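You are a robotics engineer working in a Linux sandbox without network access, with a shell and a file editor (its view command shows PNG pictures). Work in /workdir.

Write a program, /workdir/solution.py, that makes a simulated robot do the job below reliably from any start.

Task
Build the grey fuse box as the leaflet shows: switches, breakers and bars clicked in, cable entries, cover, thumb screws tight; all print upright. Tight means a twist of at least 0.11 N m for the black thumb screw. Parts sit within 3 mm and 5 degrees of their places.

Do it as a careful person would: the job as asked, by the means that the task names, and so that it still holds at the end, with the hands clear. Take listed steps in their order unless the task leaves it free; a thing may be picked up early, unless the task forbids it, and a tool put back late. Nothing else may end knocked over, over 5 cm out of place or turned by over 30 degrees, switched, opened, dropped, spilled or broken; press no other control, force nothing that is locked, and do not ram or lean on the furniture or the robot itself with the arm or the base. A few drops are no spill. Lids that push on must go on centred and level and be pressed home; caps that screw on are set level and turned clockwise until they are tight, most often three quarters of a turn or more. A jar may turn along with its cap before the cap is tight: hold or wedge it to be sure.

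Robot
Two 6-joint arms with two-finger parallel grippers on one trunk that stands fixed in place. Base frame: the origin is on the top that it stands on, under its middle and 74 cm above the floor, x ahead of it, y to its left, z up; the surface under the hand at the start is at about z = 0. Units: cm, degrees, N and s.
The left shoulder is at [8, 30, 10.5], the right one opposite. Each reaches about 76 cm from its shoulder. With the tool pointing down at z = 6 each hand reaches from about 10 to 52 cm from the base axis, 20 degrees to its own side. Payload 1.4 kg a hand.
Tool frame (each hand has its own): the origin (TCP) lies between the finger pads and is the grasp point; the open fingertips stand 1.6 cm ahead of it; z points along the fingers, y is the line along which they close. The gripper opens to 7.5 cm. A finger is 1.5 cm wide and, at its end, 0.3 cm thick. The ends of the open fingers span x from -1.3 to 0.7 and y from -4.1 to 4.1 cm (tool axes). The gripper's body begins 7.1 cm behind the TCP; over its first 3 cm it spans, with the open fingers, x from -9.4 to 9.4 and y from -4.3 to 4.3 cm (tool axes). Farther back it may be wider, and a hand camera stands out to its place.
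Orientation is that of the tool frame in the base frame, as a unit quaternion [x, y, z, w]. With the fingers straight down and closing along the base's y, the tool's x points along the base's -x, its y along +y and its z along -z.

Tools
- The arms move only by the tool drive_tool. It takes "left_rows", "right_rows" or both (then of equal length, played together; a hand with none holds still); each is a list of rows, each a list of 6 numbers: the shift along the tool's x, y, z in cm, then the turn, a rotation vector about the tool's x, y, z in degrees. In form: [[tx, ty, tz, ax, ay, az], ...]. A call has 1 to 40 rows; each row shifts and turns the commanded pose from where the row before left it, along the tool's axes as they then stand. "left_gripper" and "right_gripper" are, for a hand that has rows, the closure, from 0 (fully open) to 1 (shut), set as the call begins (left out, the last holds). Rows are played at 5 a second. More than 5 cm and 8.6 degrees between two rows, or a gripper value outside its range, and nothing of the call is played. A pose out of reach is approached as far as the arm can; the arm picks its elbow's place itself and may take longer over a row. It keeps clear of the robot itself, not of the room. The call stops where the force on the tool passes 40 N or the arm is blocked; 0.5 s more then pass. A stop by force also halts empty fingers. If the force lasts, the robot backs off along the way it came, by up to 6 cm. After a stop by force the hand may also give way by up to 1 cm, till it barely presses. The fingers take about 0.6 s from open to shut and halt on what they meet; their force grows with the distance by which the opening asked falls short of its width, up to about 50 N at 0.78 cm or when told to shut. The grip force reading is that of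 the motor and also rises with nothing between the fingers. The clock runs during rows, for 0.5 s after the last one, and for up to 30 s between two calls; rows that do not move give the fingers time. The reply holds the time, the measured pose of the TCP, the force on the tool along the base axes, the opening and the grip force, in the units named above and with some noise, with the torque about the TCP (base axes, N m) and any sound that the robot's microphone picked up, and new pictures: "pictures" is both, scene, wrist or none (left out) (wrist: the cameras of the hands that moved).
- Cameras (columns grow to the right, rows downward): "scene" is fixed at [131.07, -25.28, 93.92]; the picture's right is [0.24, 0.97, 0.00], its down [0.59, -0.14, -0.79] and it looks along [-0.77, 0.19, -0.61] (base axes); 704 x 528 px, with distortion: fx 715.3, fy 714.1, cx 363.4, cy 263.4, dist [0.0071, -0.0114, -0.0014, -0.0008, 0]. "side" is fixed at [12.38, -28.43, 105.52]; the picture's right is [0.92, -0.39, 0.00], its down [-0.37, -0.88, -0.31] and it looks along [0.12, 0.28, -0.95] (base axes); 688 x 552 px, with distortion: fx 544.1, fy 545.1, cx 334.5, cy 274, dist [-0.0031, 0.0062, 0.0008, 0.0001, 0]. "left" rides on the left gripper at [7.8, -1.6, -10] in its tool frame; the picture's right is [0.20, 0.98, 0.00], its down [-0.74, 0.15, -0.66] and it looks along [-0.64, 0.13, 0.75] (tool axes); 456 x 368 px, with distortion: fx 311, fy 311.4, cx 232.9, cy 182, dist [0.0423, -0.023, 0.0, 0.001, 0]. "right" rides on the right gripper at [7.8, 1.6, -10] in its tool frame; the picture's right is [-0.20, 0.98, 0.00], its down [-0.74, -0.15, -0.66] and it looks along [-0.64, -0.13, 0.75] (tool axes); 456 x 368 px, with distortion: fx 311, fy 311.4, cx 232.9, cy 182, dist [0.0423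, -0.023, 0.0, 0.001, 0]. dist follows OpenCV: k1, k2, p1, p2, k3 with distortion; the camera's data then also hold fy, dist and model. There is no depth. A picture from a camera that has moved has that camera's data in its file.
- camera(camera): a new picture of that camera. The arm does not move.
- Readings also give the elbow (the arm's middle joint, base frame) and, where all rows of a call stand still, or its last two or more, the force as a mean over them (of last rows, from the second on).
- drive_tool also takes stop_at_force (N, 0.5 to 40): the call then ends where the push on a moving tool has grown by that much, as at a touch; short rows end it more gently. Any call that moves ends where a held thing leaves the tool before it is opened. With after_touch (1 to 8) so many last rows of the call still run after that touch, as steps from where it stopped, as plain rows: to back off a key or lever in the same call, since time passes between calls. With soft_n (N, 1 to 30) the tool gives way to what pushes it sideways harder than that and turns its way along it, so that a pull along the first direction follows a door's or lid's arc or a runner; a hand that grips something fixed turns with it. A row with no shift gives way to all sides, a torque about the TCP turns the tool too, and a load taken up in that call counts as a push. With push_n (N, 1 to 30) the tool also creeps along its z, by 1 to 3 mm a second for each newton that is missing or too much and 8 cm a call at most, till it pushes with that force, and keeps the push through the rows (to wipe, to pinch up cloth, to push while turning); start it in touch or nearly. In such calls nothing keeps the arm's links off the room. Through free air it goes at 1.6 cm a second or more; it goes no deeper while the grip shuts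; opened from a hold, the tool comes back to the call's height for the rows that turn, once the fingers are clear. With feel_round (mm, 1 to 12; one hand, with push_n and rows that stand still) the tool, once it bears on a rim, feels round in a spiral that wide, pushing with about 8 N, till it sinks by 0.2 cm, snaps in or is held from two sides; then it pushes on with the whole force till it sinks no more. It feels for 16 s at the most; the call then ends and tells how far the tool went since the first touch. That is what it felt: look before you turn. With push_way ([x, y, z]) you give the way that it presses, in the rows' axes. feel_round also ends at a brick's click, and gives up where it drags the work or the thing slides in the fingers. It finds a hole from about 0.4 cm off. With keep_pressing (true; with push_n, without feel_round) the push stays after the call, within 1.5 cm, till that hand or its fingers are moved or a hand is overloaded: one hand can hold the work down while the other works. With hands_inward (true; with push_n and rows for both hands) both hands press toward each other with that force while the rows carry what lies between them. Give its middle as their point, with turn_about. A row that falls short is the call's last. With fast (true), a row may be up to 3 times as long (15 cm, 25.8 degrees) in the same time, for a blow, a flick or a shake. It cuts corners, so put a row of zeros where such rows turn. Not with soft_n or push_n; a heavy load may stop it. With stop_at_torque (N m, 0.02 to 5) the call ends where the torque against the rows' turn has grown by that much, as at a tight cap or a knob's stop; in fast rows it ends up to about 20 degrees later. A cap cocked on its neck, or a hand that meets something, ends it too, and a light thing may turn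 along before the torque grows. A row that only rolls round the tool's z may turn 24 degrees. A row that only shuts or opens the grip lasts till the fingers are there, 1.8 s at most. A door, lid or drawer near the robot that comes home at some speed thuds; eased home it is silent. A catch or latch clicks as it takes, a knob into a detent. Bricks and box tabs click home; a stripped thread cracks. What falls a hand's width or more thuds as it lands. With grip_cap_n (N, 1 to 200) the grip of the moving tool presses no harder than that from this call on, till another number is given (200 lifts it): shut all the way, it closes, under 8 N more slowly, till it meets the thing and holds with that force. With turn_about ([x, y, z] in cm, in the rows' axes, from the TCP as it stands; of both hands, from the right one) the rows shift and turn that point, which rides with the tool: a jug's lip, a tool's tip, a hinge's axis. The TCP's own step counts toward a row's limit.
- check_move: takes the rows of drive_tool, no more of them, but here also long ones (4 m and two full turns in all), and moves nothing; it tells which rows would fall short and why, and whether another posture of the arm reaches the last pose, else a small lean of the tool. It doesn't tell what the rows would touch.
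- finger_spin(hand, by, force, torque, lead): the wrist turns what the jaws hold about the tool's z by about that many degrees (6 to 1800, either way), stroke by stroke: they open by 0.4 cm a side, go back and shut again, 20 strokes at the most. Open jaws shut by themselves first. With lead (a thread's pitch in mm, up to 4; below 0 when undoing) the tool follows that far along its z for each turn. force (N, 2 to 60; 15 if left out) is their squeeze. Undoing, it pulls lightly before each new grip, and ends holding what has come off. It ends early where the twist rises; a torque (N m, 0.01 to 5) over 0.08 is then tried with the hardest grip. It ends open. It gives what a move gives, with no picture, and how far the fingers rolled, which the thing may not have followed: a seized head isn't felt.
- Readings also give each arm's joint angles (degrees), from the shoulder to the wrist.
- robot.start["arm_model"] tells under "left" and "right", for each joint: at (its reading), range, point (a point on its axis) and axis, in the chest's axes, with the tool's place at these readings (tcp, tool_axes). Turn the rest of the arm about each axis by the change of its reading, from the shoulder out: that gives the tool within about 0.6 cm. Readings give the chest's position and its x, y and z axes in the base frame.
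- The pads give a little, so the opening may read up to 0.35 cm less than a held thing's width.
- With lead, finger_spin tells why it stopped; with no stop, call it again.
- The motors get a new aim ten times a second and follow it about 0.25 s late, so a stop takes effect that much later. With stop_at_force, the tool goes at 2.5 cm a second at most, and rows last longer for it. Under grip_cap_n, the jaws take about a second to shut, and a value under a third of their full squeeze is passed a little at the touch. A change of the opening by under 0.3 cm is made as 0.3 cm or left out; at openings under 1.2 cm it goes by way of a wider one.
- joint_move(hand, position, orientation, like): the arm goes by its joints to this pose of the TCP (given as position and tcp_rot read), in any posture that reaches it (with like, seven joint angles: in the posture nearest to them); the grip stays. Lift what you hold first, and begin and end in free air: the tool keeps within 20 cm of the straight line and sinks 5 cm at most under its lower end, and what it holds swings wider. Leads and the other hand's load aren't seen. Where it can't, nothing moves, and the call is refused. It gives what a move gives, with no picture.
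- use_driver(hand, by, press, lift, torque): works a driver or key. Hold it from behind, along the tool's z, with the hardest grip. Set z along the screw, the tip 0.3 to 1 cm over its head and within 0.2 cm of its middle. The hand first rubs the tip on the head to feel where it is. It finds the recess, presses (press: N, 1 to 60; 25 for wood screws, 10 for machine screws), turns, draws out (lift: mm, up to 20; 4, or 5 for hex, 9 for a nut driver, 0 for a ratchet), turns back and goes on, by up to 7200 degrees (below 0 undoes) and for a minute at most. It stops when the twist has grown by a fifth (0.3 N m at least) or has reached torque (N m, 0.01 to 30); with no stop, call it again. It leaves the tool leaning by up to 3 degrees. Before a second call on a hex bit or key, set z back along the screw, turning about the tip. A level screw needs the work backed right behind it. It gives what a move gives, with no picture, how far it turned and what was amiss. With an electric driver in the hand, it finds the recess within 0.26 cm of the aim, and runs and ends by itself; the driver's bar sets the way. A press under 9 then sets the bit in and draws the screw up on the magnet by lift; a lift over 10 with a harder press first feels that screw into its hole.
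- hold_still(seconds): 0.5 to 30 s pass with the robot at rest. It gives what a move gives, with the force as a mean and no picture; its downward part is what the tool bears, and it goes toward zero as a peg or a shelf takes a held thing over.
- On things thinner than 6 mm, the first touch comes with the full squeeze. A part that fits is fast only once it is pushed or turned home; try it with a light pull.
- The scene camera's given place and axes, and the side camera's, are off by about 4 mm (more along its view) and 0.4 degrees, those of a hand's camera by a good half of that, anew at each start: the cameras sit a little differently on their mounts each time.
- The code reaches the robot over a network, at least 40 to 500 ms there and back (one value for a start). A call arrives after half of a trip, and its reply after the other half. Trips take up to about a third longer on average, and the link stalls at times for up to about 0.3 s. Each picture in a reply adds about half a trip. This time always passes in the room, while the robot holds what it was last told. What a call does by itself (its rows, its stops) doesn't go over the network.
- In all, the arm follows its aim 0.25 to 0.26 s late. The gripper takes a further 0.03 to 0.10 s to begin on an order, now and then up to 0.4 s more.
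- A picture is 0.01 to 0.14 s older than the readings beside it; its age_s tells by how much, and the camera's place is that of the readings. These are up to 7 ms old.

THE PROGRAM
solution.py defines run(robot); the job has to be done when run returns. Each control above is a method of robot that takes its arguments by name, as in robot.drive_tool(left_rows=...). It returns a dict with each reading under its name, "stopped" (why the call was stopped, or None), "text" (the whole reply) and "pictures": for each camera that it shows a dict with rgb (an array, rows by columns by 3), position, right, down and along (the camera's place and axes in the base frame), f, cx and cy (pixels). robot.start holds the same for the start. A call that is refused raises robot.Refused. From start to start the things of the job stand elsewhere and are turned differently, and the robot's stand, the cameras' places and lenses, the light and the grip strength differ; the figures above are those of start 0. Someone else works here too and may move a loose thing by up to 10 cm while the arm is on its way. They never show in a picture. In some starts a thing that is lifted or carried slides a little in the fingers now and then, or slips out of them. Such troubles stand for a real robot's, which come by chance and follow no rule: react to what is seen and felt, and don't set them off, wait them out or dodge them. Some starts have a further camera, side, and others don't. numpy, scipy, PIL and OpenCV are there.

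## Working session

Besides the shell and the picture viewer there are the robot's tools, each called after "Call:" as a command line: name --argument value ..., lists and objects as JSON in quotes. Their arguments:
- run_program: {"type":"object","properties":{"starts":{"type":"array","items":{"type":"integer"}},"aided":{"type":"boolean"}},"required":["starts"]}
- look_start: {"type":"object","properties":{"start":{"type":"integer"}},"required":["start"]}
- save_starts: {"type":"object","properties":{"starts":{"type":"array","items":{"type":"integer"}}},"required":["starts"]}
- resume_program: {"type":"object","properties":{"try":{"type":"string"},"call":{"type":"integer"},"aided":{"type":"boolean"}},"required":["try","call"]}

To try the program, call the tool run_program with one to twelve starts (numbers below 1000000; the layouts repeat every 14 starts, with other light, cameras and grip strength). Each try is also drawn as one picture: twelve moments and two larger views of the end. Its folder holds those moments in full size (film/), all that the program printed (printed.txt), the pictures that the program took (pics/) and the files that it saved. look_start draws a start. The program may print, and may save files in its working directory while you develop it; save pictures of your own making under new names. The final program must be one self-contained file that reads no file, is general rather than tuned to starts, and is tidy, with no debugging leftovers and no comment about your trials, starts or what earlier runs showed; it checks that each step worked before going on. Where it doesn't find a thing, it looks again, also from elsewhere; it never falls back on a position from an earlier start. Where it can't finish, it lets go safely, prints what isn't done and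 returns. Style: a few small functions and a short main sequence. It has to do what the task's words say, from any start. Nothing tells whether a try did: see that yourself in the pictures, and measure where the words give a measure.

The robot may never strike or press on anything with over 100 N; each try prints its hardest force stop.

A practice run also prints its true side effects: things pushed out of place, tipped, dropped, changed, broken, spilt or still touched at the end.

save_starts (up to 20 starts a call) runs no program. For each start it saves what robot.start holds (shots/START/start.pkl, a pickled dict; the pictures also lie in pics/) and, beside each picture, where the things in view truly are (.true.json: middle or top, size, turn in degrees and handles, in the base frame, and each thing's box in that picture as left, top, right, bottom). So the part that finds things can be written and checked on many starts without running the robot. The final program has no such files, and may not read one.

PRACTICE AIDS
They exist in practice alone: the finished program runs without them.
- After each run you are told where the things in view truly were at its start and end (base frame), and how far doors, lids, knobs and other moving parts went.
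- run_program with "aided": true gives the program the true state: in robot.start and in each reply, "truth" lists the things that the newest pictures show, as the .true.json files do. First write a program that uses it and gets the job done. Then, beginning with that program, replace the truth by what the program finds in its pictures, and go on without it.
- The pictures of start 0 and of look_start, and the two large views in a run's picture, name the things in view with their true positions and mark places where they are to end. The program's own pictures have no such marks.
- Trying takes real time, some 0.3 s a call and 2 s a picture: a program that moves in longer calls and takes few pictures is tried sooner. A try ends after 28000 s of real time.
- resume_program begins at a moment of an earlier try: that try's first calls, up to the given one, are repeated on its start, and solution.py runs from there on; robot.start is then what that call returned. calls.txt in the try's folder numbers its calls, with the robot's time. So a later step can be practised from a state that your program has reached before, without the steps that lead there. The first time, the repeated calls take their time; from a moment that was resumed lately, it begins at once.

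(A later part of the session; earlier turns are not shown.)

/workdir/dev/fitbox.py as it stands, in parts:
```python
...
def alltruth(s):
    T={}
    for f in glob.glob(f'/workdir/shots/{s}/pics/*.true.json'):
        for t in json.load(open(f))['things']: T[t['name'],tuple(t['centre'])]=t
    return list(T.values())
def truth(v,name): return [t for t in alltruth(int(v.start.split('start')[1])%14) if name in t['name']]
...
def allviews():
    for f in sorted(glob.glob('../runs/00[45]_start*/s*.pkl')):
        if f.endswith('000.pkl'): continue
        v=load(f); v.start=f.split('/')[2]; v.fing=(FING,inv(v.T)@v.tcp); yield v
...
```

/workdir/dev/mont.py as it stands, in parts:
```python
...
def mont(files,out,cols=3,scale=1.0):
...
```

```bash
cd /workdir/dev; cat models0.py fitbox.py fitfing.py mont.py; cat ../solution.py
```

```text
from vis0 import *
from types import SimpleNamespace as NS
GREY=(190,188,180);DARK=(70,70,70);BLACK=(38,38,38);WHITE=(235,230,215);STEEL=(225,225,225)
BLUE=(50,100,200);GREEN=(45,135,55);YELLOW=(230,185,35);RED=(200,40,40);BRASS=(210,150,40)
def prism_x(x0,x1,yz): return np.array([[x,y,z] for x in (x0,x1) for y,z in yz],float)
def prism_y(y0,y1,xz): return np.array([[x,y,z] for y in (y0,y1) for x,z in xz],float)
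PB=dict(H=3.55,t=.25,fl=.3,px=9.5,py=7,pr=.8,hr=.3,c0=2.2,c1=5.8,cz=.8,s0=.4,s1=8.1,sy0=5.5,sy1=7.6,sz=.8,st=.3,so=-1.5,d=2.5,dl=.7,dw=.25,rz=1.4,rl=10,rw=1.75,e0=8.15,e1=8.95,ew=2.0,ez=4.2,ec=.35,ez1=3.4)
def box(p):
    p=NS(**p); X,Y=11.5,9.5
    S=[(block(-X+p.t,X-p.t,-Y+p.t,Y-p.t,0,p.fl),GREY),(block(-X,X,Y-p.t,Y,0,p.H),GREY),(block(-p.c0,p.c0,-Y,-Y+p.t,0,p.H),GREY),(block(-p.rl,p.rl,-p.rw,p.rw,p.rz-.1,p.rz),STEEL)]
    for s,c in ((-1,BLUE),(1,GREEN)):
        S+=[(block(s*X,s*(X-p.t),-Y+p.t,Y-p.t,0,p.H),GREY),(block(s*p.c1,s*X,-Y,-Y+p.t,0,p.H),GREY),(block(s*p.c0,s*p.c1,-Y,-Y+p.t,0,p.cz),GREY),
            (drum(s*p.px,s*p.py,p.pr,p.fl,6,12),GREY),(drum(s*p.px,s*p.py,p.hr,5.9,6.01,8),BLACK),
            (prism_y(-p.ew,p.ew,[(s*p.e0,p.rz),(s*p.e1,p.rz),(s*p.e1,p.ez),(s*(p.e0+p.ec),p.ez),(s*p.e0,p.ez1)]),(100,100,100))]
        a,b=p.so+s*p.s0,p.so+s*p.s1
        S+=[(block(a,b,p.sy0,p.sy0+p.st,p.fl,p.sz),c),(block(a,b,p.sy1-p.st,p.sy1,p.fl,p.sz),c),(block(a,a+s*p.st,p.sy0+p.st,p.sy1-p.st,p.fl,p.sz),c),(block(b-s*p.st,b,p.sy0+p.st,p.sy1-p.st,p.fl,p.sz),c)]
    S+=[(block(k*p.d-p.dl,k*p.d+p.dl,-p.dw,p.dw,p.rz-.05,p.rz+.01),(90,85,80)) for k in range(-3,4)]
    return S
PF=dict(xf=.6,xb=-.6,t0=.25,zt=1.6,z1=-.6,i1=.07,o1=.75,x1=-2.5,z2=-4.6,i2=.25,o2=2.3,x2=-8.0,z3=-3.2,z4=-6.2,o4=2.4)
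def fingers(p,w):
    p=NS(**p); S=[]
    for s in (-1,1):
        def V(L): return np.array([[x,s*(w/2+y),z] for x,y,z in L],float)
        inner=lambda z:p.i2*(p.zt-z)/6.2
        ring=[(p.xf,inner(p.z1),p.z1),(p.xf,p.o1,p.z1),(p.x1,inner(p.z1),p.z1),(p.x1,p.o1,p.z1)]
        S.append((V([(p.xf,0,p.zt),(p.xf,p.t0,p.zt),(p.xb,0,p.zt),(p.xb,p.t0,p.zt)]+ring),BLACK))
        ring2=[(p.xf,inner(p.z2),p.z2),(p.xf,p.o2,p.z2),(p.x2,inner(p.z2),p.z2),(p.x2,p.o2,p.z2)]
        S.append((V(ring+ring2),BLACK))
        S.append((V(ring2+[(p.xf,inner(p.z4),p.z4),(p.xf,p.o4,p.z4),(-9.4,inner(p.z4),p.z4),(-9.4,p.o4,p.z4)]),BLACK))
    S.append((block(-9,.6,-6,6,-8,-6.3),BLACK))
    return S
PM=dict(L=4.2,sh=4.6,nw=2.25,nz=6.9,cw=1.8,cz=.7,cc=.3,tx=.25,ty0=-1.6,ty1=-.8,tz=7.6,ly0=-.7,ly1=2.2,lx=.1,sy=3.2,sr=.33)
def module(p,W,c):
    p=NS(**p); w=W/2
    S=[(block(-w,w,-p.L,p.L,p.cz,p.sh),GREY),(block(-w,w,-p.nw,p.nw,p.sh,p.nz),GREY),(block(-w+p.tx,w-p.tx,p.ty0,p.ty1,p.nz,p.tz),c),(block(-w+p.lx,w-p.lx,p.ly0,p.ly1,p.nz-.1,p.nz+.01),c)]
    for s in (-1,1):
        S.append((prism_x(-w,w,[(s*p.L,0),(s*p.L,p.cz),(s*p.cw,p.cz),(s*p.cw,p.cc),(s*(p.cw+p.cc),0)]),GREY))
    return S
PR=dict(h=1.6,bl=3.35,bw=.4,bz=2.4)
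def bar(p,c):
    p=NS(**p)
    return [(block(-3.5,3.5,-.7,.7,0,p.h),c),(block(-p.bl,p.bl,-p.bw,p.bw,p.h,p.bz),BRASS)]
PE=dict(g=.22,c=1.75,L=2.2,W=.7)
def entry(p):
    p=NS(**p)
    return [(block(-p.L,p.L,-p.W,-p.g,0,2.8),BLACK),(block(-p.L,p.L,p.g,p.W,0,2.8),BLACK),(block(-p.c,p.c,-p.g,p.g,0,2.8),BLACK)]
PS=dict(r=1.2,z1=2.0,rc=.65,z0=1.6,rs=.25,top=3.1)
def screw(p):
    p=NS(**p)
    return [(drum(0,0,p.r,p.z1,p.top),BLACK),(drum(0,0,p.rc,p.z0,p.z1,12),BLACK),(drum(0,0,p.rs,0,p.z0,8),(110,110,105))]
PC=dict(H=2.8,wx=8.3,wy0=-2.4,wy1=2.4,t=.25,hx=3.5,hy0=-5,hy1=-4,hz=4.3,hr=.33,tw=1.3,ty0=-8.5,ty1=-6.2)
def cover(p):
    p=NS(**p); X,Y=11.5,9.5; z=p.H-p.t
    S=[(block(-X,X,-Y,p.wy0,z,p.H),WHITE),(block(-X,X,p.wy1,Y,z,p.H),WHITE),(block(-p.hx,p.hx,p.hy0,p.hy1,p.H,p.hz),WHITE),(np.array([[x,y,h] for x,y in ((-p.tw,p.ty0),(p.tw,p.ty0),(0,p.ty1)) for h in (p.H-.1,p.H+.01)]),(150,120,25))]
    for s in (-1,1):
        S+=[(block(s*p.wx,s*X,p.wy0,p.wy1,z,p.H),WHITE),(block(s*X,s*(X-.25),-Y,Y,0,z),WHITE),(block(-X+.25,X-.25,s*Y,s*(Y-.25),0,z),WHITE),(drum(s*9.5,s*7,p.hr,p.H-.1,p.H+.01,8),BLACK)]
    return S
def search(view,items,span=40,keep=3):
    """best image shifts of the first item's outline"""
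    i,uv,nv,step=outline(view,items)
    if len(i)<8: return []
    if not hasattr(view,'maps'):
        f=cv2.GaussianBlur(view.feat,(0,0),0.8)
        gx,gy=cv2.Sobel(f,-1,1,0)/4,cv2.Sobel(f,-1,0,1)/4
        view.maps=[]
        for a in np.arange(8)*np.pi/8:
            r=np.maximum(np.abs(gx*np.cos(a)+gy*np.sin(a)).sum(2)-np.abs(gy*np.cos(a)-gx*np.sin(a)).sum(2)-.03,0)
            r=cv2.GaussianBlur(cv2.dilate((r/(r+.1)).astype(np.float32),np.ones((3,3))),(0,0),1.5)
            view.maps.append(np.pad(r,100,constant_values=r.mean()))
    k=np.round(np.arctan2(nv[:,1],nv[:,0])/np.pi*8).astype(int)%8
    U=np.round(uv).astype(int)+100; acc=0
    for j in range(0,len(U),1+len(U)//300):
        acc=acc+view.maps[k[j]][U[j,1]-span:U[j,1]+span+1:2,U[j,0]-span:U[j,0]+span+1:2]
    acc=acc/len(range(0,len(U),1+len(U)//300))
    ys,xs=np.nonzero(acc==cv2.dilate(acc,np.ones((7,7))))
    o=np.argsort(-acc[ys,xs])[:keep]
    S,T=items[0]; c=T[:3,:3]@S.pts[i].mean(0)+T[:3,3]; out=[]
    for y,x in zip(ys[o],xs[o]):
        d=view.ray(view.px(c)+[2*x-span,2*y-span]); ax=np.cross(c/np.linalg.norm(c),d/np.linalg.norm(d))
        out.append((float(acc[y,x]),pose(rotv(ax,False))@T))
    return out
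def bundle(make,P,obs,iters=8,fixed=(),psig=0.5,verbose=True,reaches=None):
    """obs: list of NS(view, key, T (object in camera), others, arg, T0, sig); equal keys share a pose"""
    P=dict(P); P0=dict(P); names=[k for k in P if k not in fixed]
    for it in range(iters):
        reach=(reaches or [6,4,3,3,2,2,2,2,2,2,2,2])[it]
        cache={}; keys={}
        for o in obs: keys.setdefault(o.key,len(keys))
        n=len(names); N=n+6*len(keys); A=np.zeros((N,N)); b=np.zeros(N); rs=[]
        for o in obs:
            if o.arg not in cache:
                S=Shape(make(P,*o.arg))
                cache[o.arg]=(S,np.stack([(S.points(make({**P,k:P[k]+1e-3},*o.arg))[0]-S.pts)/1e-3 for k in names],-1))
            S,D=cache[o.arg]; o.S=S
            i,uv,nv,step=outline(o.view,[(S,o.T)]+o.others)
            if len(i)<8: o.score=0; continue
            off,w=match(o.view,uv,nv,step,reach)
            o.score=float((w*(np.abs(off)<1)).mean())
            w=w/(1+(off/(.25*reach))**2)**2
            Pc=S.pts[i]@o.T[:3,:3].T+o.T[:3,3]
            Jp=jac(o.view,Pc,nv,o.T[:3,3])
            J=np.c_[np.einsum('ni,ij,njk->nk',Jp[:,:3],o.T[:3,:3],D[i]),Jp]
            ix=np.r_[np.arange(n),n+6*keys[o.key]+np.arange(6)]
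            A[np.ix_(ix,ix)]+=J.T@(J*w[:,None]); b[ix]+=J.T@(w*off); rs.append(off[w>.2])
        A[:n,:n]+=np.eye(n)*4/psig**2; b[:n]+=4/psig**2*np.array([P0[k]-P[k] for k in names])
        done=set()
        for o in obs:
            if o.key in done: continue
            done.add(o.key); ix=n+6*keys[o.key]+np.arange(6)
            W=4*np.r_[[1/o.sig[0]]*3,[1/np.radians(o.sig[1])]*3]**2
            A[ix,ix]+=W; b[ix]+=W*np.r_[o.T0[:3,3]-o.T[:3,3],np.radians(logr(o.T0[:3,:3]@o.T[:3,:3].T))]
        d=np.linalg.solve(A,b)
        for k,x in zip(names,d): P[k]+=x
        for o in obs:
            e=d[n+6*keys[o.key]:][:6]; o.T=pose(rotv(e[3:],False)@o.T[:3,:3],o.T[:3,3]+e[:3])
    if verbose: print('rms',np.concatenate(rs).std(),'score',np.mean([o.score for o in obs]),len(obs),{k:round(float(v),2) for k,v in P.items()})
    return P
from models0 import *
import pickle,glob
from mont import mont
np.set_printoptions(precision=2,suppress=True,linewidth=200)
PF.update({'xf': 0.59, 'xb': -0.6, 't0': 0.28, 'zt': 1.6, 'z1': -1.1, 'i1': 0.07, 'o1': 0.76, 'x1': -3.17, 'z2': -4.76, 'i2': 0.29, 'o2': 2.29, 'x2': -6.17, 'z3': -3.2, 'z4': -6.15, 'o4': 2.36})
FING=Shape(fingers(PF,7.0))
FING=Shape([(V+np.sign(V[:,1:2])*[0,1,0]*(np.abs(V[:,1:2])-3.5>.24)*.55+[0,0,.2],c) for V,c in fingers(PF,7.0)])
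import json,functools
@functools.cache
def alltruth(s):
    T={}
    for f in glob.glob(f'/workdir/shots/{s}/pics/*.true.json'):
        for t in json.load(open(f))['things']: T[t['name'],tuple(t['centre'])]=t
    return list(T.values())
def truth(v,name): return [t for t in alltruth(int(v.start.split('start')[1])%14) if name in t['name']]
def tpose(t): return pose(Rz(t['yaw']),np.array(t['centre'])-[0,0,t['size'][2]/2])
def allviews():
    for f in sorted(glob.glob('../runs/00[45]_start*/s*.pkl')):
        if f.endswith('000.pkl'): continue
        v=load(f); v.start=f.split('/')[2]; v.fing=(FING,inv(v.T)@v.tcp); yield v
def init(v,S,W,others=(),sig=(3,8)):
    T=inv(v.T)@W; best=(None,0,0)
    for rz in (-4,0,4):
        c=T[:3,:3]@S.pts.mean(0)+T[:3,3]; R=rotv(c/np.linalg.norm(c)*rz)
        for sc,T1 in search(v,[(S,pose(R)@T),v.fing,*others],44,2):
            r=fit(v,[(S,T1),v.fing,*others],sig=sig)
            if r[1]>best[1]: best=r
    return best
if __name__=='__main__':
    S=Shape(box(PB)); obs=[]
    for v in allviews():
        W=tpose(truth(v,'grey fuse box')[0])
        if len(outline(v,[(S,inv(v.T)@W),v.fing])[0])<600: continue
        T,sc,n=init(v,S,W)
        E=W@inv(T)@inv(v.T)
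        tcp=(E@v.tcp)[:3,3]-v.tcp[:3,3]
        if sc<.45: print(v.f[8:],v.side,round(sc,2),n,'tcp err',tcp,'rot',logr(E[:3,:3]),'q',v.q)
        if sc>.35: obs.append(NS(view=v,key=v.f,T=T,T0=T.copy(),others=[v.fing],arg=(),sig=(3,8),W=W))
    P=bundle(box,PB,obs,8)
    pickle.dump([(o.view.f,o.view.side,o.view.q,o.view.T,o.view.tcp,o.W,o.T,o.score) for o in obs],open('boxobs.pkl','wb'))
    mont([draw(o.view,[(o.S,o.T),o.view.fing],2)[:480] for o in obs[::len(obs)//6][:6]],'../v/m.png',2)
from models0 import *
import pickle,glob
from mont import mont
from mv import mount
np.set_printoptions(precision=2,suppress=True,linewidth=200)
obs=[]
def add(v,key):
    T=inv(v.T)@v.tcp
    obs.append(NS(view=v,key=key,T=T.copy(),T0=T,others=[],arg=(round(v.width,2),),sig=(.3,.3)))
for s in range(14):
    r=pickle.load(open(f'../shots/{s}/start.pkl','rb'))
    for side in ('left','right'):
        v=View(r['pictures'][side]); v.tcp=pose(Rot.from_quat(r[side+'_tcp_rot']).as_matrix(), r[side+'_position']); v.width=r[side+'_gripper_width']
        add(v,(s,side))
for f in sorted(glob.glob('../runs/006_start2/w*.pkl')):
    v=load(f); add(v,(2,v.side))
    o=[o for o in obs if o.key==(2,v.side)][0]; obs[-1].T=o.T.copy(); obs[-1].T0=o.T0
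P=bundle(fingers,{**PF,'xf': 0.62, 'xb': -0.51, 'z1': -1.11, 'x1': -3.02, 'z2': -4.94, 'x2': -6.31},obs,14,reaches=[30,24,20,16,12,10,8,6,4,3,3,2,2,2],fixed=('zt','z3'))
E=np.array([np.r_[(inv(o.T)-inv(o.T0))[:3,3],logr(o.T0[:3,:3]@o.T[:3,:3].T),o.score] for o in obs[:28]]); print(E[::2].mean(0),E[::2].std(0),E[1::2].mean(0),E[1::2].std(0),E[:,-1])
mont([draw(o.view,[(o.S,o.T)],2)[160:] for o in [obs[0],obs[3],obs[30],obs[33],obs[38],obs[41]]],'../v/m.png',2)
import sys,cv2,numpy as np,os
def mont(files,out,cols=3,scale=1.0):
    ims=[]
    for f in files:
        im=cv2.imread(f) if isinstance(f,str) else f
        if scale!=1: im=cv2.resize(im,None,fx=scale,fy=scale,interpolation=cv2.INTER_CUBIC if scale>1 else cv2.INTER_AREA)
        else: im=im.copy()
        if isinstance(f,str): cv2.putText(im,os.path.basename(f)[:-4],(3,14),0,0.5,(0,255,255),1)
        ims.append(im)
    h=max(i.shape[0] for i in ims);w=max(i.shape[1] for i in ims)
    rows=(len(ims)+cols-1)//cols
    M=np.zeros((rows*h,min(cols,len(ims))*w,3),np.uint8)
    for k,i in enumerate(ims): M[k//cols*h:k//cols*h+i.shape[0],k%cols*w:k%cols*w+i.shape[1]]=i
    cv2.imwrite(out,M)
if __name__=='__main__':
    mont(sys.argv[3:],'/workdir/v/m.png',int(sys.argv[1]),float(sys.argv[2]))
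import sys,os,pickle,time
sys.path.insert(0,'/workdir/dev')
def run(robot):
    sys.stdout=open('log.txt','w',buffering=1)
    from mv import Arm,tool,np,mount,look_pose,ok,jgo,keep,best_look,SH
    L=Arm(robot,'left');R=Arm(robot,'right')
    keep(robot.start,'s000')
    L.go(tool([36,30,18],0,20)); R.go(tool([30,-30,16],0,5))
    n=0
    for yaw,g in ((0,0),(-90,0),(-90,0.7),(60,0.7),(0,1)):
        T=tool([27,-52,12],yaw,0)
        print(ok(R,T))
        jgo(R,T,grip=g); r=robot.camera(camera='side'); n+=1; keep(r,f'g{n}'); print(r['text'])
    for A,y in ((R,-22),(L,8)):
        jgo(A,tool([30,y,13],0,0),grip=0)
        for g in (0,.2,.4,.6,.8,.9,1):
            n+=1; keep(A.go(A.cmd,grip=g,still=3,pictures='wrist'),f'w{n:02d}')
            print(A.r[A.side+'_finger_force'])
        jgo(A,tool([26,np.sign(y)*30,18],0,15),grip=0)
```

View /workdir/start0/pics/000_side.png

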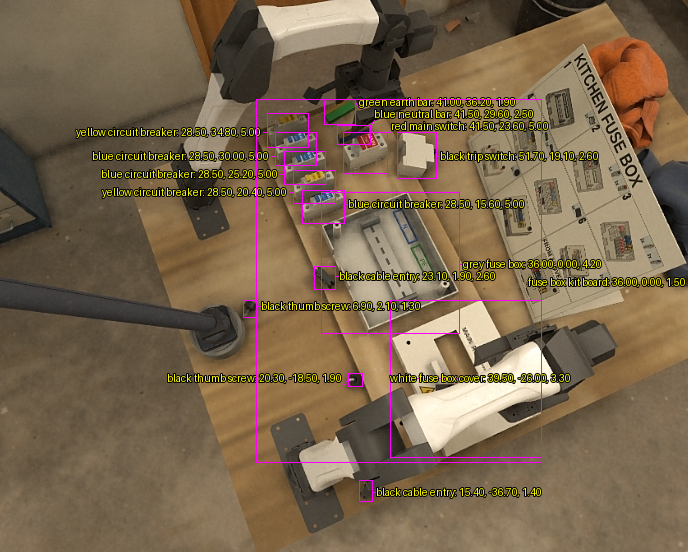

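View /workdir/start0/pics/000_scene.png

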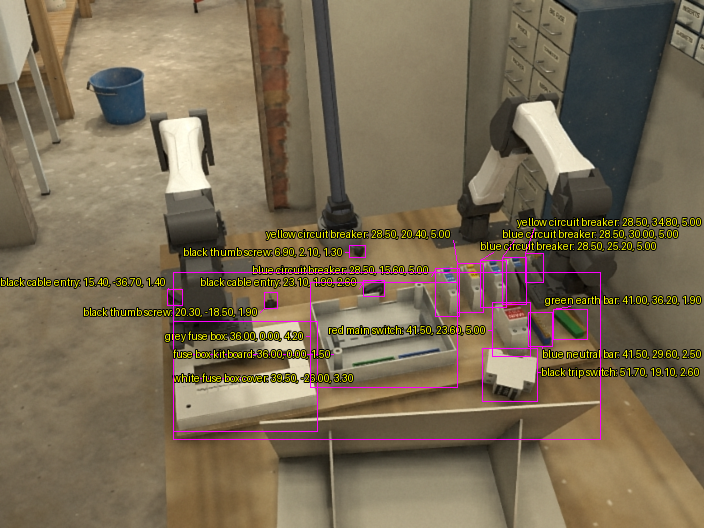

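```bash
cd /workdir/dev; cat > lay.py <<'E'
from fitbox import alltruth
for s in range(14):
    print('--',s)
    for t in sorted(alltruth(s),key=lambda t:t['name']):
        if any(k in t['name'] for k in ('leaf','board','easel','cloth')): continue
        print('  ',t['name'][:22].ljust(22),t['centre'],t['yaw'],t.get('tilt'))
E
OMP_NUM_THREADS=1 python lay.py | head -60; cat ../shots/0/pics/000_side.true.json | head -c 3500
```

```text
-- 0
   black cable entry      [23.1, 1.9, 2.6] -69.0 0
   black cable entry      [15.4, -36.7, 1.4] -146.0 0
   black thumb screw      [6.9, 2.1, 1.3] 126.0 93
   black thumb screw      [20.3, -18.5, 1.9] -6.0 146
   black trip switch      [51.7, 19.1, 2.6] 0.0 103
   blue circuit breaker   [28.5, 15.6, 5.0] -90.0 0
   blue circuit breaker   [28.5, 25.2, 5.0] -90.0 0
   blue circuit breaker   [28.5, 30.0, 5.0] -90.0 0
   blue neutral bar       [41.5, 29.6, 2.5] 0.0 0
   green earth bar        [41.0, 36.2, 1.9] -169.0 90
   grey fuse box          [36.0, 0.0, 4.2] -90.0 0
   red main switch        [41.5, 23.6, 5.0] -90.0 0
   white fuse box cover   [39.5, -26.0, 3.3] -90.0 0
   yellow circuit breaker [28.5, 20.4, 5.0] -90.0 0
   yellow circuit breaker [28.5, 34.8, 5.0] -90.0 0
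-- 1
   black cable entry      [22.5, -6.0, 2.6] -13.0 0
   black cable entry      [16.6, -5.3, 1.4] 131.0 0
   black thumb screw      [13.6, -12.1, 1.3] 14.0 93
   black thumb screw      [20.5, -24.2, 1.9] 28.0 137
   black trip switch      [41.5, 16.6, 5.0] -90.0 0
   blue circuit breaker   [28.5, 15.6, 5.0] -90.0 0
   blue circuit breaker   [28.5, 25.2, 5.0] -90.0 0
   blue circuit breaker   [28.5, 30.0, 5.0] -90.0 0
   blue neutral bar       [49.7, 24.1, 1.9] -125.0 90
   green earth bar        [49.9, 33.3, 1.9] 3.0 90
   grey fuse box          [36.0, 0.0, 4.2] -90.0 0
   red main switch        [41.5, 23.6, 5.0] -90.0 0
   white fuse box cover   [39.5, -26.0, 3.3] -90.0 0
   yellow circuit breaker [28.5, 20.4, 5.0] -90.0 0
   yellow circuit breaker [28.5, 34.8, 5.0] -90.0 0
-- 2
   black cable entry      [18.5, 1.6, 1.4] 136.0 0
   black cable entry      [19.8, -28.9, 1.4] 60.0 0
   black thumb screw      [17.3, -15.7, 1.3] -33.0 93
   black thumb screw      [19.6, -17.3, 1.3] 158.0 93
   black trip switch      [38.2, 17.9, 3.0] 118.0 90
   blue circuit breaker   [28.5, 15.6, 5.0] -90.0 0
   blue circuit breaker   [28.5, 25.2, 5.0] -90.0 0
   blue circuit breaker   [28.5, 30.0, 5.0] -90.0 0
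   blue neutral bar       [51.3, 29.4, 0.7] 90.0 90
   green earth bar        [39.5, 34.6, 1.9] -33.0 90
   grey fuse box          [36.0, 0.0, 4.2] -90.0 0
   red main switch        [41.5, 23.6, 5.0] -90.0 0
   white fuse box cover   [45.0, -27.1, 3.2] 92.0 4
   yellow circuit breaker [28.5, 20.4, 5.0] -90.0 0
   yellow circuit breaker [28.5, 34.8, 5.0] -90.0 0
-- 3
   black cable entry      [13.3, -24.9, 1.4] -87.0 0
   black cable entry      [11.6, 12.5, 1.4] -116.0 0
   black thumb screw      [15.3, -19.6, 1.6] -9.0 180
   black thumb screw      [13.3, 0.1, 0.9] -32.0 61
   black trip switch      [36.5, 21.6, 5.0] -90.0 0
   blue circuit breaker   [23.5, 20.6, 5.0] -90.0 0
   blue circuit breaker   [23.5, 30.2, 5.0] -90.0 0
   blue circuit breaker   [23.5, 35.0, 5.0] -90.0 0
   blue neutral bar       [44.8, 36.1, 1.9] 54.0 90
   green earth bar        [34.8, 42.8, 1.9] 168.0 90
   grey fuse box          [31.0, 5.0, 4.2] -90.0 0
{"time_s": 0.0, "things": [{"name": "black cable entry", "centre": [23.1, 1.9, 2.6], "size": [4.4, 1.4, 2.8], "yaw": -69.0, "tilt": 0, "foot_top_z": [1.2, 4.0], "box": [314, 266, 335, 289]}, {"name": "black cable entry", "centre": [15.4, -36.7, 1.4], "size": [4.4, 1.4, 2.8], "yaw": -146.0, "tilt": 0, "foot_top_z": [0.0, 2.8], "box": [359, 480, 372, 501]}, {"name": "white fuse box cover", "centre": [39.5, -26.0, 3.3], "size": [23.0, 19.0, 4.3], "yaw": -90.0, "tilt": 0, "foot_top_z": [1.2, 5.5], "box": [390, 300, 541, 457]}, {"name": "red main switch", "centre": [41.5, 23.6, 5.0], "size": [3.5, 8.4, 7.6], "yaw": -90.0, "tilt": 0, "foot_top_z": [1.2, 8.8], "box": [343, 132, 387, 173]}, {"name": "black trip switch", "centre": [51.7, 19.1, 2.6], "size": [3.5, 8.4, 7.6], "yaw": 0.0, "tilt": 103, "foot_top_z": [-0.4, 5.6], "box": [397, 132, 436, 178]},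 {"name": "blue circuit breaker", "centre": [28.5, 15.6, 5.0], "size": [1.7, 8.4, 7.6], "yaw": -90.0, "tilt": 0, "foot_top_z": [1.2, 8.8], "box": [302, 190, 344, 223]}, {"name": "blue circuit breaker", "centre": [28.5, 25.2, 5.0], "size": [1.7, 8.4, 7.6], "yaw": -90.0, "tilt": 0, "foot_top_z": [1.2, 8.8], "box": [284, 151, 325, 184]}, {"name": "blue circuit breaker", "centre": [28.5, 30.0, 5.0], "size": [1.7, 8.4, 7.6], "yaw": -90.0, "tilt": 0, "foot_top_z": [1.2, 8.8], "box": [275, 132, 316, 165]}, {"name": "yellow circuit breaker", "centre": [28.5, 20.4, 5.0], "size": [1.7, 8.4, 7.6], "yaw": -90.0, "tilt": 0, "foot_top_z": [1.2, 8.8], "box": [293, 170, 335, 203]}, {"name": "yellow circuit breaker", "centre": [28.5, 34.8, 5.0], "size": [1.7, 8.4, 7.6], "yaw": -90.0, "tilt": 0, "foot_top_z": [1.2, 8.8], "box": [267, 113, 308, 147]}, {"name": "blue neutral bar", "centre": [41.5, 29.6, 2.5], "size": [7.0, 1.4, 2.6], "yaw": 0.0, "tilt": 0, "foot_top_z": [1.2, 3.8], "box": [337, 125, 370, 144]}, {"name": "green earth bar", "centre": [41.0, 36.2, 1.9], "size": [7.0, 1.4, 2.6], "yaw": -169.0, "tilt": 90, "foot_top_z": [1.2, 2.6], "box": [324, 99, 355, 124]}, {"name": "black thumb screw", "centre": [6.9, 2.1, 1.3], "size": [2.5, 2.5, 3.1], "yaw": 126.0, "tilt": 93, "foot_top_z": [-0.5, 3.1], "box": [243, 300, 257, 317]}, {"name": "black thumb screw", "centre": [20.3, -18.5, 1.9], "size": [2.5, 2.5, 3.1], "yaw": -6.0, "tilt": 146, "foot_top_z": [-0.1, 4.0], "box": [348, 373, 362, 386]}, {"name": "grey fuse box", "centre": [36.0, 0.0, 4.2], "size": [23.0, 19.0, 6.0], "yaw": -90.0, "tilt": 0, "foot_top_z": [1.2, 7.2], "box": [321, 192, 459, 333]}, {"name": "fuse box kit board", "centre": [36.0, 0.0, 1.5], "size": [76.0, 28.0, 3.0], "yaw": -90.0, "tilt": 0, "foot_top_z": [0.0, 3.0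], "box": [256, 99, 541, 462]}]}Exception ignored on flushing sys.stdout:
BrokenPipeError: [Errno 32] Broken pipe
```

```bash
cd /workdir/dev; cat > lay.py <<'E'
from fitbox import alltruth
N={'cable entry':'E','thumb screw':'S','trip':'RCD','main':'MAIN','neutral':'N','earth':'PE','cover':'COV','grey fuse':'BOX'}
for s in range(14):
    o=[]
    for k,n in N.items():
        for t in alltruth(s):
            if k in t['name']:
                c=t['centre']; o.append(f"{n}({c[0]:.0f},{c[1]:.0f},{c[2]:.1f} y{t['yaw']:.0f} t{t.get('tilt')})")
    print(s,' '.join(o))
E
OMP_NUM_THREADS=1 python lay.py; ls ../runs/004_start0 ../runs/005_start1 | head -80 | tr '\n' ' '
```

```text
0 E(23,2,2.6 y-69 t0) E(15,-37,1.4 y-146 t0) S(7,2,1.3 y126 t93) S(20,-18,1.9 y-6 t146) RCD(52,19,2.6 y0 t103) MAIN(42,24,5.0 y-90 t0) N(42,30,2.5 y0 t0) PE(41,36,1.9 y-169 t90) COV(40,-26,3.3 y-90 t0) BOX(36,0,4.2 y-90 t0)
1 E(22,-6,2.6 y-13 t0) E(17,-5,1.4 y131 t0) S(14,-12,1.3 y14 t93) S(20,-24,1.9 y28 t137) RCD(42,17,5.0 y-90 t0) MAIN(42,24,5.0 y-90 t0) N(50,24,1.9 y-125 t90) PE(50,33,1.9 y3 t90) COV(40,-26,3.3 y-90 t0) BOX(36,0,4.2 y-90 t0)
2 E(18,2,1.4 y136 t0) E(20,-29,1.4 y60 t0) S(17,-16,1.3 y-33 t93) S(20,-17,1.3 y158 t93) RCD(38,18,3.0 y118 t90) MAIN(42,24,5.0 y-90 t0) N(51,29,0.7 y90 t90) PE(40,35,1.9 y-33 t90) COV(45,-27,3.2 y92 t4) BOX(36,0,4.2 y-90 t0)
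3 E(13,-25,1.4 y-87 t0) E(12,12,1.4 y-116 t0) S(15,-20,1.6 y-9 t180) S(13,0,0.9 y-32 t61) RCD(36,22,5.0 y-90 t0) MAIN(36,29,5.0 y-90 t0) N(45,36,1.9 y54 t90) PE(35,43,1.9 y168 t90) COV(34,-21,3.3 y-90 t0) BOX(31,5,4.2 y-90 t0)
4 E(16,-12,1.4 y-12 t0) E(19,-6,1.4 y122 t0) S(20,-27,1.6 y178 t180) S(15,-33,0.9 y55 t61) RCD(39,17,3.0 y-99 t90) MAIN(42,24,5.0 y-90 t0) N(42,30,2.5 y0 t0) PE(40,34,1.9 y-155 t90) COV(41,-25,3.3 y85 t0) BOX(36,0,4.2 y-90 t0)
5 E(20,8,0.7 y-97 t90) E(19,-30,1.4 y-55 t0) S(24,-25,2.5 y125 t93) S(20,-3,1.3 y39 t93) RCD(42,17,5.0 y-90 t0) MAIN(42,24,5.0 y-90 t0) N(48,26,1.9 y86 t90) PE(39,36,1.9 y-38 t90) COV(42,-26,3.3 y-168 t0) BOX(36,0,4.2 y-90 t0)
6 E(18,1,1.4 y109 t0) E(22,-14,2.6 y157 t0) S(18,-33,0.9 y168 t61) S(17,-14,1.3 y152 t93) RCD(42,17,5.0 y-90 t0) MAIN(42,24,5.0 y-90 t0) N(39,30,1.9 y28 t90) PE(47,36,1.9 y133 t90) COV(42,-29,3.3 y-176 t0) BOX(36,0,4.2 y-90 t0)
7 E(20,-12,2.0 y-131 t22) E(22,3,2.6 y41 t0) S(25,-25,2.5 y48 t93) S(22,-20,1.5 y-170 t101) RCD(38,17,3.0 y114 t90) MAIN(52,26,2.6 y0 t90) N(39,30,1.9 y168 t90) PE(48,36,1.9 y-164 t90) COV(40,-26,3.3 y-90 t0) BOX(36,0,4.2 y-90 t0)
8 E(20,-37,1.4 y49 t0) E(20,7,0.7 y72 t90) S(21,-24,1.3 y126 t93) S(21,-29,1.4 y-39 t98) RCD(43,18,3.0 y114 t90) MAIN(42,24,5.0 y-90 t0) N(52,30,1.5 y173 t92) PE(48,34,1.9 y179 t90) COV(40,-26,3.3 y-90 t0) BOX(36,0,4.2 y-90 t0)
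9 E(19,-7,1.4 y-5 t0) E(17,-29,1.4 y144 t0) S(20,-9,1.3 y42 t93) S(26,-16,2.5 y-117 t93) RCD(51,17,2.7 y0 t105) MAIN(52,28,2.5 y0 t105) N(45,35,1.9 y-24 t90) PE(36,41,1.9 y-106 t90) COV(40,-21,3.3 y-90 t0) BOX(36,5,4.2 y-90 t0)
10 E(19,-31,0.7 y-64 t90) E(16,-24,1.4 y19 t0) S(18,-3,1.3 y-81 t93) S(16,-20,0.9 y20 t61) RCD(51,2,2.7 y0 t106) MAIN(42,24,5.0 y-90 t0) N(49,27,1.9 y-112 t90) PE(48,36,1.9 y172 t90) COV(40,-26,3.3 y-90 t0) BOX(36,0,4.2 y-90 t0)
11 E(18,15,1.4 y55 t0) E(16,-38,1.4 y-50 t0) S(25,-17,2.5 y34 t93) S(21,-15,1.4 y-42 t97) RCD(52,17,2.6 y0 t106) MAIN(42,24,5.0 y-90 t0) N(47,30,1.9 y-24 t90) PE(39,37,1.9 y137 t90) COV(40,-26,3.3 y-90 t0) BOX(36,0,4.2 y-90 t0)
12 E(18,-2,1.4 y-158 t0) E(20,-10,2.1 y3 t21) S(20,-19,1.3 y-140 t93) S(25,-17,2.5 y111 t93) RCD(42,17,5.0 y-90 t0) MAIN(51,34,2.8 y0 t85) N(38,32,1.9 y8 t90) PE(38,38,1.9 y163 t90) COV(40,-26,3.3 y-90 t0) BOX(36,0,4.2 y-90 t0)
13 E(16,14,2.1 y-25 t22) E(14,-1,1.4 y138 t0) S(6,12,1.3 y125 t93) S(15,-7,1.3 y0 t93) RCD(46,8,2.8 y0 t80) MAIN(34,27,3.0 y1 t90) N(36,35,2.5 y0 t0) PE(43,42,1.9 y51 t90) COV(34,-21,3.3 y-90 t0) BOX(31,5,4.2 y-90 t0)
../runs/004_start0: calls.txt film film.png pics printed.txt s000.pkl s001.pkl s002.pkl s003.pkl s004.pkl s005.pkl s006.pkl s007.pkl s008.pkl s009.pkl s010.pkl s011.pkl s012.pkl s013.pkl s014.pkl s015.pkl s016.pkl s017.pkl solution.py  ../runs/005_start1: calls.txt film film.png pics printed.txt s000.pkl s001.pkl s002.pkl s003.pkl s004.pkl s005.pkl s006.pkl s007.pkl s008.pkl s009.pkl s010.pkl s011.pkl s012.pkl s013.pkl s014.pkl s015.pkl s016.pkl s017.pkl s018.pkl s019.pkl s020.pkl s021.pkl s022.pkl s023.pkl s024.pkl s025.pkl s026.pkl s027.pkl s028.pkl solution.py 
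```

```bash
cd /workdir/dev; cat > crops.py <<'E'
import sys
from fitbox import *
name=sys.argv[1]; R=float(sys.argv[2]); n=int(sys.argv[3]); out=[]
for v in allviews():
    for t in truth(v,name):
        c=inv(v.T)@np.r_[t['centre'],1]
        if c[2]<5: continue
        uv=v.px(c[:3]); r=R*311/c[2]
        if uv[0]-r*.7<0 or uv[0]+r*.7>456 or uv[1]-r*.5<0 or uv[1]+r*.4>190: continue
        M=np.array([[160/r,0,160-uv[0]*160/r],[0,160/r,160-uv[1]*160/r]])
        im=cv2.warpAffine(v.rgb[...,::-1],M,(320,320),flags=cv2.INTER_CUBIC)[::-1,::-1].copy()
        cv2.putText(im,f"{v.start[9:]} {v.f[-7:-4]} y{t['yaw']:.0f} t{t['tilt']} d{c[2]:.0f}",(2,12),0,.4,(0,255,255),1)
        out.append((c[2],im))
out.sort(key=lambda o:o[0]); print(len(out))
mont([o[1] for o in out[:n]],'../v/m.png',5)
E
export OMP_NUM_THREADS=1; python crops.py switch 7 15
```

```text
39
```

View /workdir/v/m.png

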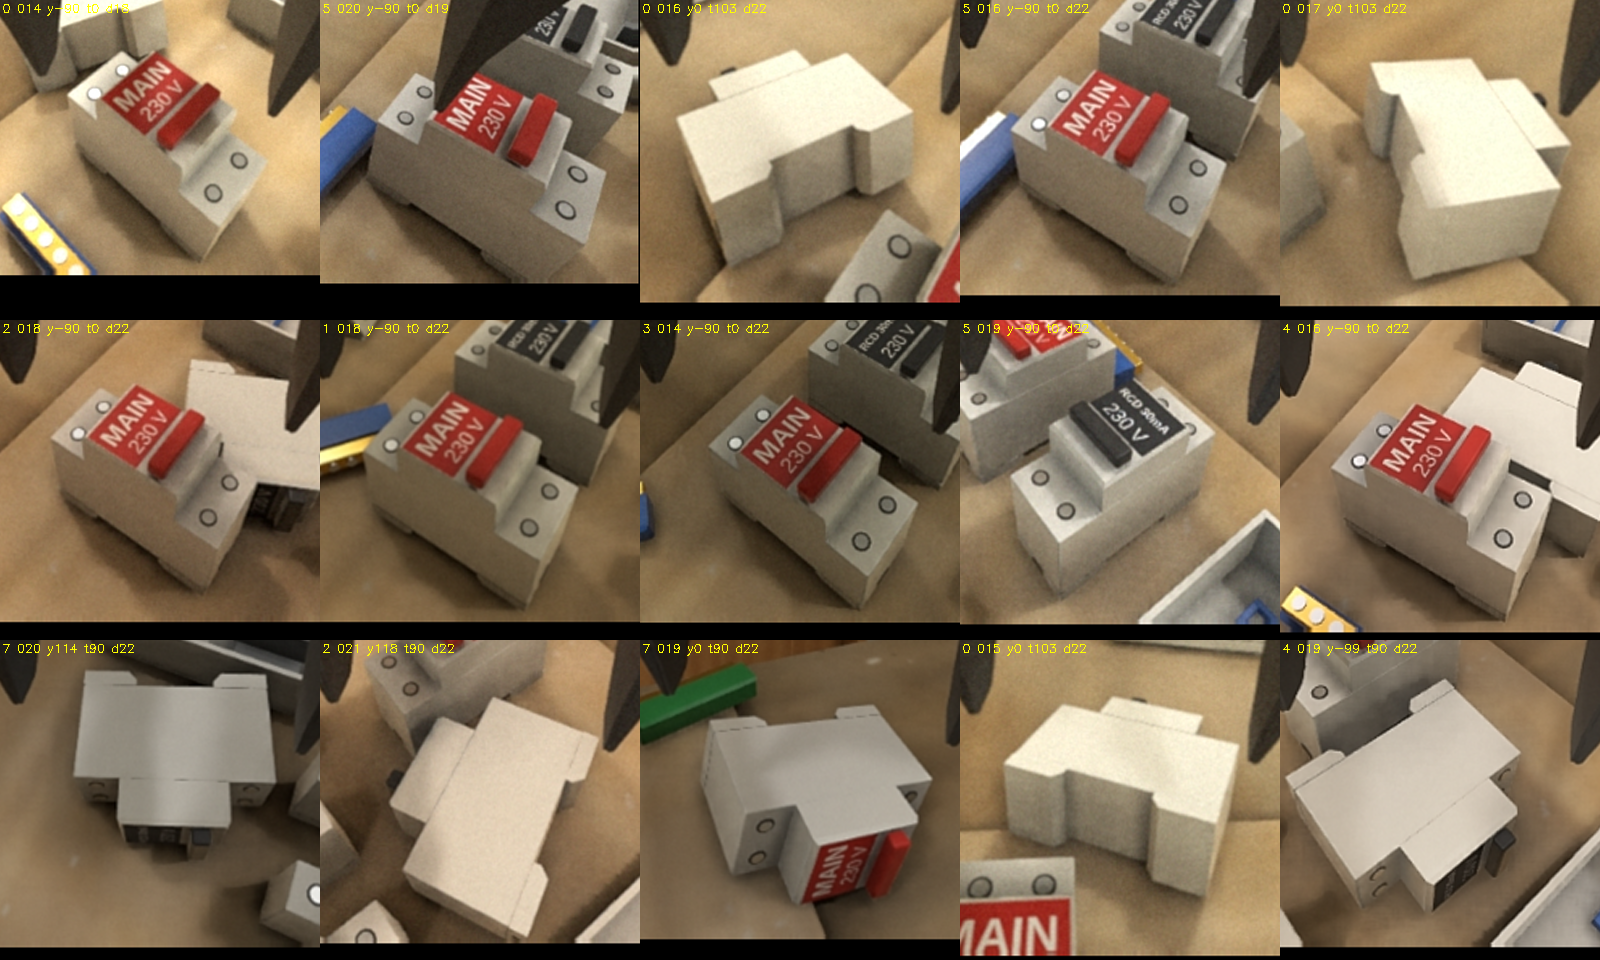

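```bash
cd /workdir/dev; export OMP_NUM_THREADS=1; python crops.py " bar" 5 10; cp ../v/m.png ../v/a.png; python crops.py "entry" 4 10; cp ../v/m.png ../v/b.png;  python crops.py "screw" 3 10; cp ../v/m.png ../v/c.png; python crops.py "cover" 13 10; cp ../v/m.png ../v/d.png; python -c "
from mont import mont
import cv2
mont([cv2.imread('../v/%s.png'%k) for k in 'ab'],'../v/m.png',1);mont([cv2.imread('../v/%s.png'%k) for k in 'cd'],'../v/m2.png',1)"
```

```text
45
39
42
20
```

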